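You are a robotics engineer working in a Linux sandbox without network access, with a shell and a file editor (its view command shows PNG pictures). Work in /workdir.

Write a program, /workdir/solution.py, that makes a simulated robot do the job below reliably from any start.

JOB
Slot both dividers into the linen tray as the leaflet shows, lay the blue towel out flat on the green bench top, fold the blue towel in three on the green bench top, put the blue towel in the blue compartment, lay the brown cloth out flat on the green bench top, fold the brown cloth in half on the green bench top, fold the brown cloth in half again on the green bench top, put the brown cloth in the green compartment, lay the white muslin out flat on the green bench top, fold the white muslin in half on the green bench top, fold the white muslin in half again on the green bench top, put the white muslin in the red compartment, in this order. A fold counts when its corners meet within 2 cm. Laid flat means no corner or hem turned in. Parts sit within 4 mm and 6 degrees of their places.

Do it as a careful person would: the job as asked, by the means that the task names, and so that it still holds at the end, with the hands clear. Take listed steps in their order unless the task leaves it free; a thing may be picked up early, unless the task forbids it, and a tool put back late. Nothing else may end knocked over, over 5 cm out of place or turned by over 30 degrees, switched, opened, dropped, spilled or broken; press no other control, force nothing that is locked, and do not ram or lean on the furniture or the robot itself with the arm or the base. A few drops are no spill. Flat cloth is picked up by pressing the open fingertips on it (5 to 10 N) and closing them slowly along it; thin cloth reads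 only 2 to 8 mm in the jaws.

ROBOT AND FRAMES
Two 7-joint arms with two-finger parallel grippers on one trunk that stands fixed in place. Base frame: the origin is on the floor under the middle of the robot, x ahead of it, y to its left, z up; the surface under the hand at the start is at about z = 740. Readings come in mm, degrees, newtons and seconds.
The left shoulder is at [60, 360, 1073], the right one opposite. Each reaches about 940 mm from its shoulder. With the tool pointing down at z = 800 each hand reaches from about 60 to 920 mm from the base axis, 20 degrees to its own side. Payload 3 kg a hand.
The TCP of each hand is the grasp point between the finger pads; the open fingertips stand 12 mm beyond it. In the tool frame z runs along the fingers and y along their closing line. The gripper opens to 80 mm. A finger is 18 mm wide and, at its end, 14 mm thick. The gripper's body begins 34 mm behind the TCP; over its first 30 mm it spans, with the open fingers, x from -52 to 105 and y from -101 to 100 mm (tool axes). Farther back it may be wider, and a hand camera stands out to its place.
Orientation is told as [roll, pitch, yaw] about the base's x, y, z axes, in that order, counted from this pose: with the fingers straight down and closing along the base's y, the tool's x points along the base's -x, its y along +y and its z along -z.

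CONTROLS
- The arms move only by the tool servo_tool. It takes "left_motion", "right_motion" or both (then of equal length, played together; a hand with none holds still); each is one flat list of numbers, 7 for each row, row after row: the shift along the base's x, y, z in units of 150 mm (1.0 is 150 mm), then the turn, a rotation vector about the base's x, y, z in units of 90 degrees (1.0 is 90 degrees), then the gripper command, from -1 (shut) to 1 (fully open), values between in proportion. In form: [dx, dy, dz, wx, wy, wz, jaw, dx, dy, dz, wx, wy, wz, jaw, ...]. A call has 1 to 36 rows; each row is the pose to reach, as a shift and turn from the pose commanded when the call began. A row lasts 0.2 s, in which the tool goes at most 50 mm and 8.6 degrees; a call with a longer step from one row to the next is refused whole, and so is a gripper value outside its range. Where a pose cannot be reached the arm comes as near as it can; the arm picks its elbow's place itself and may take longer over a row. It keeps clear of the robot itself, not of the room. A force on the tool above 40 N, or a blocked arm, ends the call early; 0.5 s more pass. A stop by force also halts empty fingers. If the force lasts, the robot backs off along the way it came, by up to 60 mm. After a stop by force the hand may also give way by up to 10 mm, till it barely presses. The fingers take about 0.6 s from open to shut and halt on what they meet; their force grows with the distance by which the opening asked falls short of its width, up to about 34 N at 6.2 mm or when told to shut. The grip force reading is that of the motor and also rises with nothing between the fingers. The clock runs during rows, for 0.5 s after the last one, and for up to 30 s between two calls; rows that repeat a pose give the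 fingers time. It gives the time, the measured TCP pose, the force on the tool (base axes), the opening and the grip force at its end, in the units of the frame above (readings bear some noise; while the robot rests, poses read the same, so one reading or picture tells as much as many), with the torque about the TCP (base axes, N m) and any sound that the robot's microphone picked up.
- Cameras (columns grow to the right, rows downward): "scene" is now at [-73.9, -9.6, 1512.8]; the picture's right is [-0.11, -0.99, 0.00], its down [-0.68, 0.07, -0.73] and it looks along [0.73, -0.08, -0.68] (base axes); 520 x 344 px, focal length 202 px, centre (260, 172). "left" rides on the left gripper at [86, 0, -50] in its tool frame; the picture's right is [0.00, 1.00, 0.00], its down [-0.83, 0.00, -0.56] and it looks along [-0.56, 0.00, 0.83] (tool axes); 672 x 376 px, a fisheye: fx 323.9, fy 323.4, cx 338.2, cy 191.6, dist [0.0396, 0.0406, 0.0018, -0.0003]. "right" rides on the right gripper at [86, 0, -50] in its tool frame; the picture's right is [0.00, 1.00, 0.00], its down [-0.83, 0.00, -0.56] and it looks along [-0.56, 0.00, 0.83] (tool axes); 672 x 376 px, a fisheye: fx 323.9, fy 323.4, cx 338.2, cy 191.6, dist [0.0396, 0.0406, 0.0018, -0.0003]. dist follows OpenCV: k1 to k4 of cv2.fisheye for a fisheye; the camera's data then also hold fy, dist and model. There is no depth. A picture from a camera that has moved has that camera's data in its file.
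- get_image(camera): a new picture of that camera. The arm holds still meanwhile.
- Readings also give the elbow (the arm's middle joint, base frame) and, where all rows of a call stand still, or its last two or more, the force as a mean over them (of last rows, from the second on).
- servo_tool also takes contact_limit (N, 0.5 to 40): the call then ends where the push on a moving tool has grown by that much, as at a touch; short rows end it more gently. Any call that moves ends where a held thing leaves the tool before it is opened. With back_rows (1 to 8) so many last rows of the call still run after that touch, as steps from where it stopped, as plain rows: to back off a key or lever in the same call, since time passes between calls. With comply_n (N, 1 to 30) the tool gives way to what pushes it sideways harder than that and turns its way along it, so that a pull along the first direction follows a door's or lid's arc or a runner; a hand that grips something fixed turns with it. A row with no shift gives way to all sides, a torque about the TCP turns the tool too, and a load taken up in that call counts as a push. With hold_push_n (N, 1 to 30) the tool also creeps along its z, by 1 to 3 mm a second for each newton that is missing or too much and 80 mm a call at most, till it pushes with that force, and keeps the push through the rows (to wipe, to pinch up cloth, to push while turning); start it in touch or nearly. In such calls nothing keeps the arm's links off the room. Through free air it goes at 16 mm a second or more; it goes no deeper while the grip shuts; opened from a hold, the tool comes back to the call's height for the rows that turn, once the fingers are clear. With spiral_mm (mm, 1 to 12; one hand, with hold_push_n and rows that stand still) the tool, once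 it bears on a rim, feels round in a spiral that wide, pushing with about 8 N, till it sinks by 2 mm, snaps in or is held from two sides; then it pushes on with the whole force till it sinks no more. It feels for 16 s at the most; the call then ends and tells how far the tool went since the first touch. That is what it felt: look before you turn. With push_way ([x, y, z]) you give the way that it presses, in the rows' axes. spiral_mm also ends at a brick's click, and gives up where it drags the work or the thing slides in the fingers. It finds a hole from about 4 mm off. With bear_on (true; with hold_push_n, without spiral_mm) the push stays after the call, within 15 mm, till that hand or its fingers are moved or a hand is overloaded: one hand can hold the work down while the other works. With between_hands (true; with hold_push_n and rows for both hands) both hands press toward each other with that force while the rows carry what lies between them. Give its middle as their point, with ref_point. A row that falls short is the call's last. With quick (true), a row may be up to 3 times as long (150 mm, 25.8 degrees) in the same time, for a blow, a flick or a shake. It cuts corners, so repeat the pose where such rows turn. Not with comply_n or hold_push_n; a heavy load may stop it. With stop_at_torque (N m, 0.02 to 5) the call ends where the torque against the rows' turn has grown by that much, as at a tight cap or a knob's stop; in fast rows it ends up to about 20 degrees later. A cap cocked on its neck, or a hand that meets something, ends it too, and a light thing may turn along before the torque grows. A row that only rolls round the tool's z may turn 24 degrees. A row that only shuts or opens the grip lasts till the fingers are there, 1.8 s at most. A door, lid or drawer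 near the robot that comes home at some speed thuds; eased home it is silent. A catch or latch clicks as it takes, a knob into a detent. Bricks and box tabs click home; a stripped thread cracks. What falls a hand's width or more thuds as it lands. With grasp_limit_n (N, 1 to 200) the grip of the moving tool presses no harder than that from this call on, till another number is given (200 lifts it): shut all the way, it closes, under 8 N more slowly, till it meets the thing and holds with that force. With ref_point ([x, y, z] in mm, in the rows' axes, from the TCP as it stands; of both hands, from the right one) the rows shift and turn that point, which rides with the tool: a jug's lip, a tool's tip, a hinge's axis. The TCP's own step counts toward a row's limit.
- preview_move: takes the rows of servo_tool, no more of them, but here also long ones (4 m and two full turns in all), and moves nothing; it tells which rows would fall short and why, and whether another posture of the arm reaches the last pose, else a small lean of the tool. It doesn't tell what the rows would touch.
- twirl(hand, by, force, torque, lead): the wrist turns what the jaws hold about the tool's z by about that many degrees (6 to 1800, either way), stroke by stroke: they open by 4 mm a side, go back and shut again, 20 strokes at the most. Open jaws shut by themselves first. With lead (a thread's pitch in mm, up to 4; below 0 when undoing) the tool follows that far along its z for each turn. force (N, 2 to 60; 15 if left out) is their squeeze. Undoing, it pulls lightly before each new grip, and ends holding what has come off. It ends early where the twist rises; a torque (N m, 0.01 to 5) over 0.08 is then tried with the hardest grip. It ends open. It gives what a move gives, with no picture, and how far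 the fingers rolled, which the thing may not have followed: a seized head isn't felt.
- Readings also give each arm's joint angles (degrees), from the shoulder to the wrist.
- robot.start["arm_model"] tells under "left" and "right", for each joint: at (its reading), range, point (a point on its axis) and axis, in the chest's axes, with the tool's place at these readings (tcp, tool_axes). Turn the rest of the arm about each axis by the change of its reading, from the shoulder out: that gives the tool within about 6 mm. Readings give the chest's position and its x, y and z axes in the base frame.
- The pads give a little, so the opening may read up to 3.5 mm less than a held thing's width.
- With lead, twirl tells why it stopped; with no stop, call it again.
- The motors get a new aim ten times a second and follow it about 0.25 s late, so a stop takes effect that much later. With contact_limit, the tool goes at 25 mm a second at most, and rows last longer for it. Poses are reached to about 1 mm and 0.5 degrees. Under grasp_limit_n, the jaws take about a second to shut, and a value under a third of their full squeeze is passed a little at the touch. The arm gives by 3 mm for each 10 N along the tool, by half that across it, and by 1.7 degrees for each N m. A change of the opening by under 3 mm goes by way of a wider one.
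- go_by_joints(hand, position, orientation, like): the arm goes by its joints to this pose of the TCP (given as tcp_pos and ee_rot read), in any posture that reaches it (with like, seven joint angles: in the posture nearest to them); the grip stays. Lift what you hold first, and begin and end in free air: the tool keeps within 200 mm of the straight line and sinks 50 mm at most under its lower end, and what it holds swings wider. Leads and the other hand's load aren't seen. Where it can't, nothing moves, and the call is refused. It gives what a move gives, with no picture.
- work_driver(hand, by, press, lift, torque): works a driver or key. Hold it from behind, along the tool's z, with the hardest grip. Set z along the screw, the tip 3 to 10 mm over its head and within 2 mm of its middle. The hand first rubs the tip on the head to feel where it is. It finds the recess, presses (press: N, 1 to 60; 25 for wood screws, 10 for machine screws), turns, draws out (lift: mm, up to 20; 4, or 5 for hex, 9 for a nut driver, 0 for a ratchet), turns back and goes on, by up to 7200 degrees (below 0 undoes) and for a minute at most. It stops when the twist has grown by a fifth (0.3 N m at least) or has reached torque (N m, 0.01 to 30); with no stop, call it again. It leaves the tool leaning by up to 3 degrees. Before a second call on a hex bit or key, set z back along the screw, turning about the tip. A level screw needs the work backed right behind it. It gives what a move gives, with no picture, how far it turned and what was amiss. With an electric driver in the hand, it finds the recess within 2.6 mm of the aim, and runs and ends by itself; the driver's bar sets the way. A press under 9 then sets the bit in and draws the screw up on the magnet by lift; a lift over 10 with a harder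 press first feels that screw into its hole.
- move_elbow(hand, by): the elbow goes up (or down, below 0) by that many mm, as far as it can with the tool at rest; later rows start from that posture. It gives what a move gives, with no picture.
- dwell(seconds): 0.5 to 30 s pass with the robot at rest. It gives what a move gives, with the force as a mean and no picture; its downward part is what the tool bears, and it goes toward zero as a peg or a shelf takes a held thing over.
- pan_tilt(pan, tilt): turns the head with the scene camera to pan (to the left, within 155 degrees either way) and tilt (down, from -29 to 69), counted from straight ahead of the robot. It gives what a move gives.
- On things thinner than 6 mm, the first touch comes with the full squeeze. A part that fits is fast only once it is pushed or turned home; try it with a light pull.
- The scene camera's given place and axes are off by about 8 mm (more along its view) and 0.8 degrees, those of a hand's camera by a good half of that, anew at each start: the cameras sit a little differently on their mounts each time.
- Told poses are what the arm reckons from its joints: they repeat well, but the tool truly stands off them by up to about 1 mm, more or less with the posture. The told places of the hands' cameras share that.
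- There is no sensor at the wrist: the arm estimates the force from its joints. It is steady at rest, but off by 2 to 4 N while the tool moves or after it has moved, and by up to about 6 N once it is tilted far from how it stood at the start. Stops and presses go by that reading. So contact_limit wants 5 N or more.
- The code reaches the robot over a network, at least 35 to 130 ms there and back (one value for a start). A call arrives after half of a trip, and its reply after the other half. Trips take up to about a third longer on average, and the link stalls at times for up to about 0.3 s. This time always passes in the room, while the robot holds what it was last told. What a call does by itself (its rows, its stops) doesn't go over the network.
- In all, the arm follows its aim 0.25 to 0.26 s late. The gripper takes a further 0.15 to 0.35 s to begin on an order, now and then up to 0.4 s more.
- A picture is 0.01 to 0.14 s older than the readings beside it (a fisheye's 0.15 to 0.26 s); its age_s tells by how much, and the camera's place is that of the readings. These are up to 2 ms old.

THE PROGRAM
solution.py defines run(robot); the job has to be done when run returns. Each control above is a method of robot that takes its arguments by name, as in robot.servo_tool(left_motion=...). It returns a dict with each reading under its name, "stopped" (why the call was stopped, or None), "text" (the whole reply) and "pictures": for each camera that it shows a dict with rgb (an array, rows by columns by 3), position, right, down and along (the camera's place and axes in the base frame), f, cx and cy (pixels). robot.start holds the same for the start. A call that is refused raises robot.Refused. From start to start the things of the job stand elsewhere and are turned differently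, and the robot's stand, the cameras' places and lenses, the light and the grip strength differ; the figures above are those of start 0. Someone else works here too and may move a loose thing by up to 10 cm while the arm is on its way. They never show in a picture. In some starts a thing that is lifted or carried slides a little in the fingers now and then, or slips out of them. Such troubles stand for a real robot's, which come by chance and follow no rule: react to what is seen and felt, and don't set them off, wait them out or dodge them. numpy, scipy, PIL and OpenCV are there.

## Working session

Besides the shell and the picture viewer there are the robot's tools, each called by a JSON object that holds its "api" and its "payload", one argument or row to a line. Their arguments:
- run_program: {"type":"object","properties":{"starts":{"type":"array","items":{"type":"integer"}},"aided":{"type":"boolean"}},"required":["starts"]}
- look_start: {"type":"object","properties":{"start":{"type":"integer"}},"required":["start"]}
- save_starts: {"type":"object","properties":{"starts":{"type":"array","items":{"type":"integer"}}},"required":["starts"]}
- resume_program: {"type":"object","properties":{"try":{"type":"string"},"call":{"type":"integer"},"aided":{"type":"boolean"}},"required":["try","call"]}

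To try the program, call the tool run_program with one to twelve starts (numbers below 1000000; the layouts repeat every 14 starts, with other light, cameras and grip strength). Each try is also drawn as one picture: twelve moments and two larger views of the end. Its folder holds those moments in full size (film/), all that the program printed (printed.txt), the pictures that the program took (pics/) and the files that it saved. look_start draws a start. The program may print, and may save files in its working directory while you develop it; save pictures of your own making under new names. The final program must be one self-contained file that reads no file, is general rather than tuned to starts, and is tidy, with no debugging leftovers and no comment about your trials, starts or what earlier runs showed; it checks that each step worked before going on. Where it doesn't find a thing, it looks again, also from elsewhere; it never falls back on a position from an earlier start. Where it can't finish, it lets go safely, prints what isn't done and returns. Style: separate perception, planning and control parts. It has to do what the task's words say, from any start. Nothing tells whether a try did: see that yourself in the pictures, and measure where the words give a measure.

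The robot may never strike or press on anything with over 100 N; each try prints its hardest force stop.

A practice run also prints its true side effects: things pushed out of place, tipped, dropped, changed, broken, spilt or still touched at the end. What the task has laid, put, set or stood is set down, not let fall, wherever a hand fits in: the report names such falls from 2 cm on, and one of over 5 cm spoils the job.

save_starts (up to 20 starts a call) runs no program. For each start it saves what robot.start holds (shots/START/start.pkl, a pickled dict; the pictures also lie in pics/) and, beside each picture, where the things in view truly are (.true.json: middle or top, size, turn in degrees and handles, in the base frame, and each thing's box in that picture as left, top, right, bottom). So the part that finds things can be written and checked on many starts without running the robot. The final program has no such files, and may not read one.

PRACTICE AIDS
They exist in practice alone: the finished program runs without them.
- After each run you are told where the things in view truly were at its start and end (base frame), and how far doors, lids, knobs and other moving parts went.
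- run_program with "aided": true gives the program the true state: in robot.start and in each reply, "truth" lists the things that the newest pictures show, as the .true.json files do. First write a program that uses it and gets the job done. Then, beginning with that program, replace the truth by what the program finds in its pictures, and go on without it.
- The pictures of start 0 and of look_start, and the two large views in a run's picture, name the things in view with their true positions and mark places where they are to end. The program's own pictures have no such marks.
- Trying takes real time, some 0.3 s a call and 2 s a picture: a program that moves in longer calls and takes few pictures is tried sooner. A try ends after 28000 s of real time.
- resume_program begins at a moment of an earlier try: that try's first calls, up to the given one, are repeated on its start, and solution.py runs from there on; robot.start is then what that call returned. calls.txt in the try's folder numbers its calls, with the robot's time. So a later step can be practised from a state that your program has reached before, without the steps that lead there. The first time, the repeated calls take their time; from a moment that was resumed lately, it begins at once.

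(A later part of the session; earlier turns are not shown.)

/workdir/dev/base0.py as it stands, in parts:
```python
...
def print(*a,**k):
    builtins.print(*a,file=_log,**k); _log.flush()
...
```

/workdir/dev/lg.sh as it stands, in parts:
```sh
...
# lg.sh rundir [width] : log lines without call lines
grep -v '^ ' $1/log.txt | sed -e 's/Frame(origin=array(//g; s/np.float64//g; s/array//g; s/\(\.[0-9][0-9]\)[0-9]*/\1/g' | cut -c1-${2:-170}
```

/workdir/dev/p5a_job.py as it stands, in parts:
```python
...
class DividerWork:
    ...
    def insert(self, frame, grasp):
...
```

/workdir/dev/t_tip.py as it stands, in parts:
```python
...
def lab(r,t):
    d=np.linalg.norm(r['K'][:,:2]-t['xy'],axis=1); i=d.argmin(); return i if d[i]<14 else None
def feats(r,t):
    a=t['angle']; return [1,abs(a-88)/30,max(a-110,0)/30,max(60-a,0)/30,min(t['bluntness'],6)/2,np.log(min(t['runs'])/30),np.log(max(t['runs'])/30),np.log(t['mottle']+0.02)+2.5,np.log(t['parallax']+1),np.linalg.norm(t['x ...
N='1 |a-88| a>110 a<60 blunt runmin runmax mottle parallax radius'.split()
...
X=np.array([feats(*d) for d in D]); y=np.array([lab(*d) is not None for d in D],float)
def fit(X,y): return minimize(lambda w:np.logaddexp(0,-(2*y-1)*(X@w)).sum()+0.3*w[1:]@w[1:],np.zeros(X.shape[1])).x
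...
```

View /workdir/v/m.png

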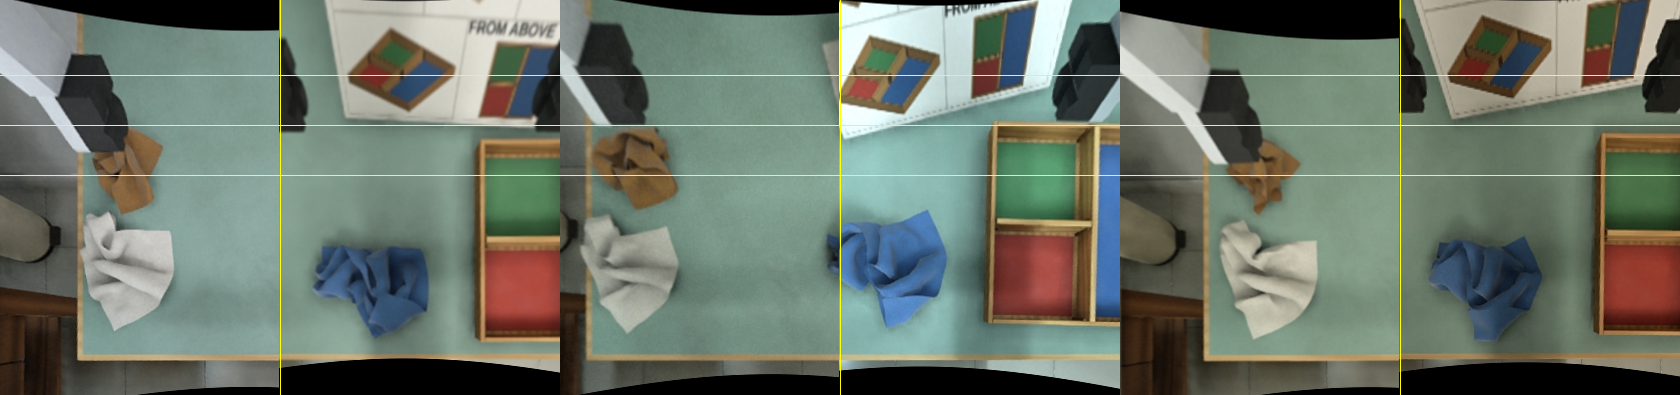

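```bash
cd /workdir; cat > /tmp/t.py <<'E'
import sys; sys.path.insert(0,'/workdir/dev')
from t_tip import *
import itertools
keep=[0,1,2,3,4,7,8]; w=fit(X[:,keep],y); print([N[k] for k in keep],w.round(2))
A=[]
for r in R:
    if r['open']>0.88: continue
    T=[t for t in r['tips'] if t['angle']<145]; P=[1/(1+np.exp(-np.array(feats(r,t))[keep]@w)) for t in T]; L=[lab(r,t) for t in T]
    for i,j in itertools.combinations(range(len(T)),2):
        if L[i] is None or L[j] is None or L[i]==L[j]: continue
        b=min(max(P[i+1:j],default=0),max(P[:i]+P[j+1:],default=0)); d=np.linalg.norm(T[i]['xy']-T[j]['xy'])/(415 if r['colour']=='blue' else 277)
        A.append((r['open'],d,b,(L[i]-L[j])%2))
A=np.array(A)
for lo,hi in ((0,.5),(.5,.9)):
  for d0,d1 in ((0,.5),(.5,.7),(.7,.85),(.85,1.03),(1.03,2)):
    print(lo,d0,[(int(m.sum()),round(A[m,3].mean(),2) if m.any() else None) for b0,b1 in ((0,.25),(.25,.55),(.55,1)) for m in [(A[:,0]>=lo)&(A[:,0]<hi)&(A[:,1]>=d0)&(A[:,1]<d1)&(A[:,2]>=b0)&(A[:,2]<b1)]])
E
python3 /tmp/t.py | sed 's/np.float64//g'; sed -n 1,30p sim/fake.py | cut -c1-200; sed -n '96,104p;122,151p' sim/fake.py | cut -c1-240; cat sim/t2.py | cut -c1-200
```

```text
['1', '|a-88|', 'a>110', 'a<60', 'blunt', 'mottle', 'parallax'] [ 1.69 -1.05 -1.13  4.64 -0.42 -0.81 -0.49]
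0 0 [(86, (0.93)), (16, (0.94)), (1, (1.0))]
0 0.5 [(38, (0.84)), (19, (0.16)), (4, (0.0))]
0 0.7 [(60, (0.85)), (20, (0.2)), (5, (0.0))]
0 0.85 [(5, (0.8)), (2, (0.5)), (0, None)]
0 1.03 [(6, (0.0)), (3, (0.0)), (0, None)]
0.5 0 [(0, None), (1, (1.0)), (0, None)]
0.5 0.5 [(14, (1.0)), (0, None), (0, None)]
0.5 0.7 [(14, (1.0)), (0, None), (0, None)]
0.5 0.85 [(32, (0.97)), (1, (0.0)), (3, (0.33))]
0.5 1.03 [(1, (0.0)), (10, (0.0)), (13, (0.0))]
"""Stand-in robot round world.py, and a loader for the program's parts."""
import sys,time,pickle,os; sys.path.insert(0,'/workdir/sim')
from world import *
import cv2
from PIL import Image
BENCH=np.array([140.,175,155])
def tinted(t,level): return np.array([(BENCH[0]+4)/(BENCH[1]+4)*np.exp(t[0]),1,(BENCH[2]+4)/(BENCH[1]+4)*np.exp(t[1])])*(level+4)-4
COL={'blue':tinted((-.17,.41),115),'brown':tinted((.43,-.33),100),'white':tinted((.17,.04),195)}
CAMAX=np.array([[0,1,0],[-.83,0,-.56],[-.56,0,.83]]).T; CAMAX=CAMAX/np.linalg.norm(CAMAX,axis=0)
class Refused(Exception): pass
class Fake:
    Refused=Refused
    def __init__(s,w,name,colour):
        s.w,s.name,s.colour=w,name,colour; s.H=('left','right'); s.film=[]; s.rng=np.random.default_rng(0)
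        s.cmd={h:(w.d.mocap_pos[i]*1e3,DOWN.copy(),80.) for i,h in enumerate(s.H)}; s.start=s.read(None); s.record=False
    def force(s,h):
        d=s.w.d; e=[i for i in range(s.w.m.neq) if s.w.m.eq_type[i]==mujoco.mjtEq.mjEQ_WELD][s.H.index(h)]
        r=np.flatnonzero((d.efc_type==0)&(d.efc_id==e)); return d.efc_force[r[:3]].copy()
    def truth(s):
        w=s.w; V=w.V; im=np.zeros((500,500),np.uint8); c=V[:,:2].mean(0)
        for t in w.tri: cv2.fillConvexPoly(im,((V[t,:2]-c+250)*16).astype(np.int32),1,8,4)
        return [dict(name=s.name,own_corners=V[w.corner].round().tolist(),centre=V.mean(0).round().tolist(),top_z=round(V[:,2].max()),lies_open=round(im.sum()/1e6/np.prod(w.size)-.012,2))]
    def read(s,stopped):
        d=s.w.d; r=dict(t=d.time,stopped=stopped,text='',truth=s.truth())
        for i,h in enumerate(s.H):
            b=d.body(h); r[h+'_tcp_pos']=(b.xpos*1e3).round(1); r[h+'_ee_rot']=R.from_matrix(b.xmat.reshape(3,3)@DOWN).as_euler('xyz',degrees=True)
            r[h+'_grip_width']=round(max(0,float(d.joint(h+'1').qpos[0]+d.joint(h+'-1').qpos[0])*1e3),1); r[h+'_ft_force']=s.force(h); r[h+'_finger_force']=34. if s.cmd[h][2]<1 else 0.
        return r
    def preview_move(s,**k): return dict(text='')
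    def servo_tool(s,quick=False,contact_limit=None,hold_push_n=None,push_way=None,**k):
    def get_image(s,camera):
        r=s.read(None)
        if camera=='scene': s.snap(); return r
        b=s.w.d.body(camera); A=b.xmat.reshape(3,3); pos=b.xpos*1e3+A@[86,0,-50]; C=A@CAMAX
        def px(P):
            q=(P-pos)@C; rad=np.maximum(np.hypot(q[...,0],q[...,1]),1e-9); a=np.arctan2(rad,q[...,2]); return q[...,:2]*(a/rad*324)[...,None]+[338,191]-.5
        im=np.empty((752,1344,3),np.uint8); im[:]=BENCH; paint(im,s.w.V,s.w.tri,lambda P:px(P)*2+.5,pos,COL[s.colour])
        im=cv2.resize(im,(672,376),interpolation=cv2.INTER_AREA)+s.rng.normal(0,1,(376,672,3))
        r['pictures']={camera:dict(rgb=np.clip(im,0,255),position=pos,right=C[:,0],down=C[:,1],along=C[:,2],f=324.,cx=338.,cy=191.,model='fisheye',dist=[0,0,0,0])}; return r
def crumple(w,seed):
    g=np.random.default_rng(seed); V=w.rest-w.rest.mean(0); V[:,2]+=25*np.sin(V[:,0]/g.uniform(20,40)+g.uniform(0,6))*.3
    V=V@R.from_euler('zxz',[g.uniform(0,360),g.uniform(80,100),g.uniform(0,360)],degrees=True).as_matrix().T; V+=[0,0,750-V[:,2].min()]; w.set(V+[730,0,0])
    dm=w.m.dof_damping.copy()
    for i in range(14):
        for a in w.dof: w.d.qvel[a:a+2]=-2.5*(w.d.qpos[w.adr[list(w.dof).index(a)]:][:2]+w.rest[list(w.dof).index(a),:2]/1e3-[.73,0])+g.normal(0,.15,2)
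        w.step(.04)
    w.step(.8); V=w.V.copy(); V[:,:2]+=[730,0]-V[:,:2].mean(0); w.set(V)
def program(*extra,logfile=None):
    import glob
    G={'__name__':'prog'}
    if not hasattr(program,'n'): program.n=0
    for f in sorted(glob.glob('/workdir/dev/p[0-9]*.py'))+['/workdir/dev/'+e for e in extra]: exec(compile(open(f).read(),f,'exec'),G)
    return G
def workplace(G,fake,out=sys.stdout):
    np.set_printoptions(precision=1,suppress=True,linewidth=220)
    G['log']=lambda *a:print(f'[{fake.w.d.time:4.0f}]',*a,file=out,flush=True)
    def truth(name,key=None):
        t=fake.truth()[0]
        return np.array(t[key]) if key else (np.array(t['own_corners']).astype(int).tolist(),float(t['lies_open']),t['top_z'])
    G['truth']=truth; p=G['Workplace'](fake); p.tray=G['Frame'](np.array([756.,-575]),0.); p.bench=G['Frame'](np.array([540.,393]),0.)
    for c in p.eyes.cameras.values(): c.bench_chroma=np.log(BENCH+4)[::2]-np.log(BENCH+4)[1]
    return p
if __name__=='__main__':
    rows=[]
    for young in (1e4,5e4,2e5):
        r=[]
        for seed in range(5): w=World(young=young); crumple(w,seed); r.append((w.V.copy(),())); print(young,Fake(w,'','blue').truth()[0]['lies_open'],w.V[:,2].max().round(),end='; ')
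        rows.append(r)
    sheet('/workdir/v/m.png',rows,w.tri,elev=80,span=400)
from fake import *
import traceback
G=program('e_g.py'); blue=sys.argv[1]=='b'; cloth=G['CLOTHS'][0 if blue else 1]; rows=[]
for var in eval(sys.argv[2]):
    w=World(size=(.3,.4) if blue else (.275,.275),young=5e4,solver='CG'); w.set(w.rest+[-10,-100,0]); f=Fake(w,cloth.name,cloth.colour); f.LAYERS=True; p=workplace(G,f); print('=====',var)
    try:
        if var=='u':
            crumple(w,4); w.set(w.V+[0,-100,0]); G['unfold'](p,cloth,3)
        elif blue: G['blue_folds'](p,cloth,G['look'](p,cloth),var)
        else: G['square_folds'](p,cloth,G['look'](p,cloth),*G['SQ'][var])
    except Exception: print(traceback.format_exc()[-700:])
    f.snap(); rows.append(f.film)
sheet(sys.argv[3],rows,w.tri,size=160,span=460,elev=45)
```

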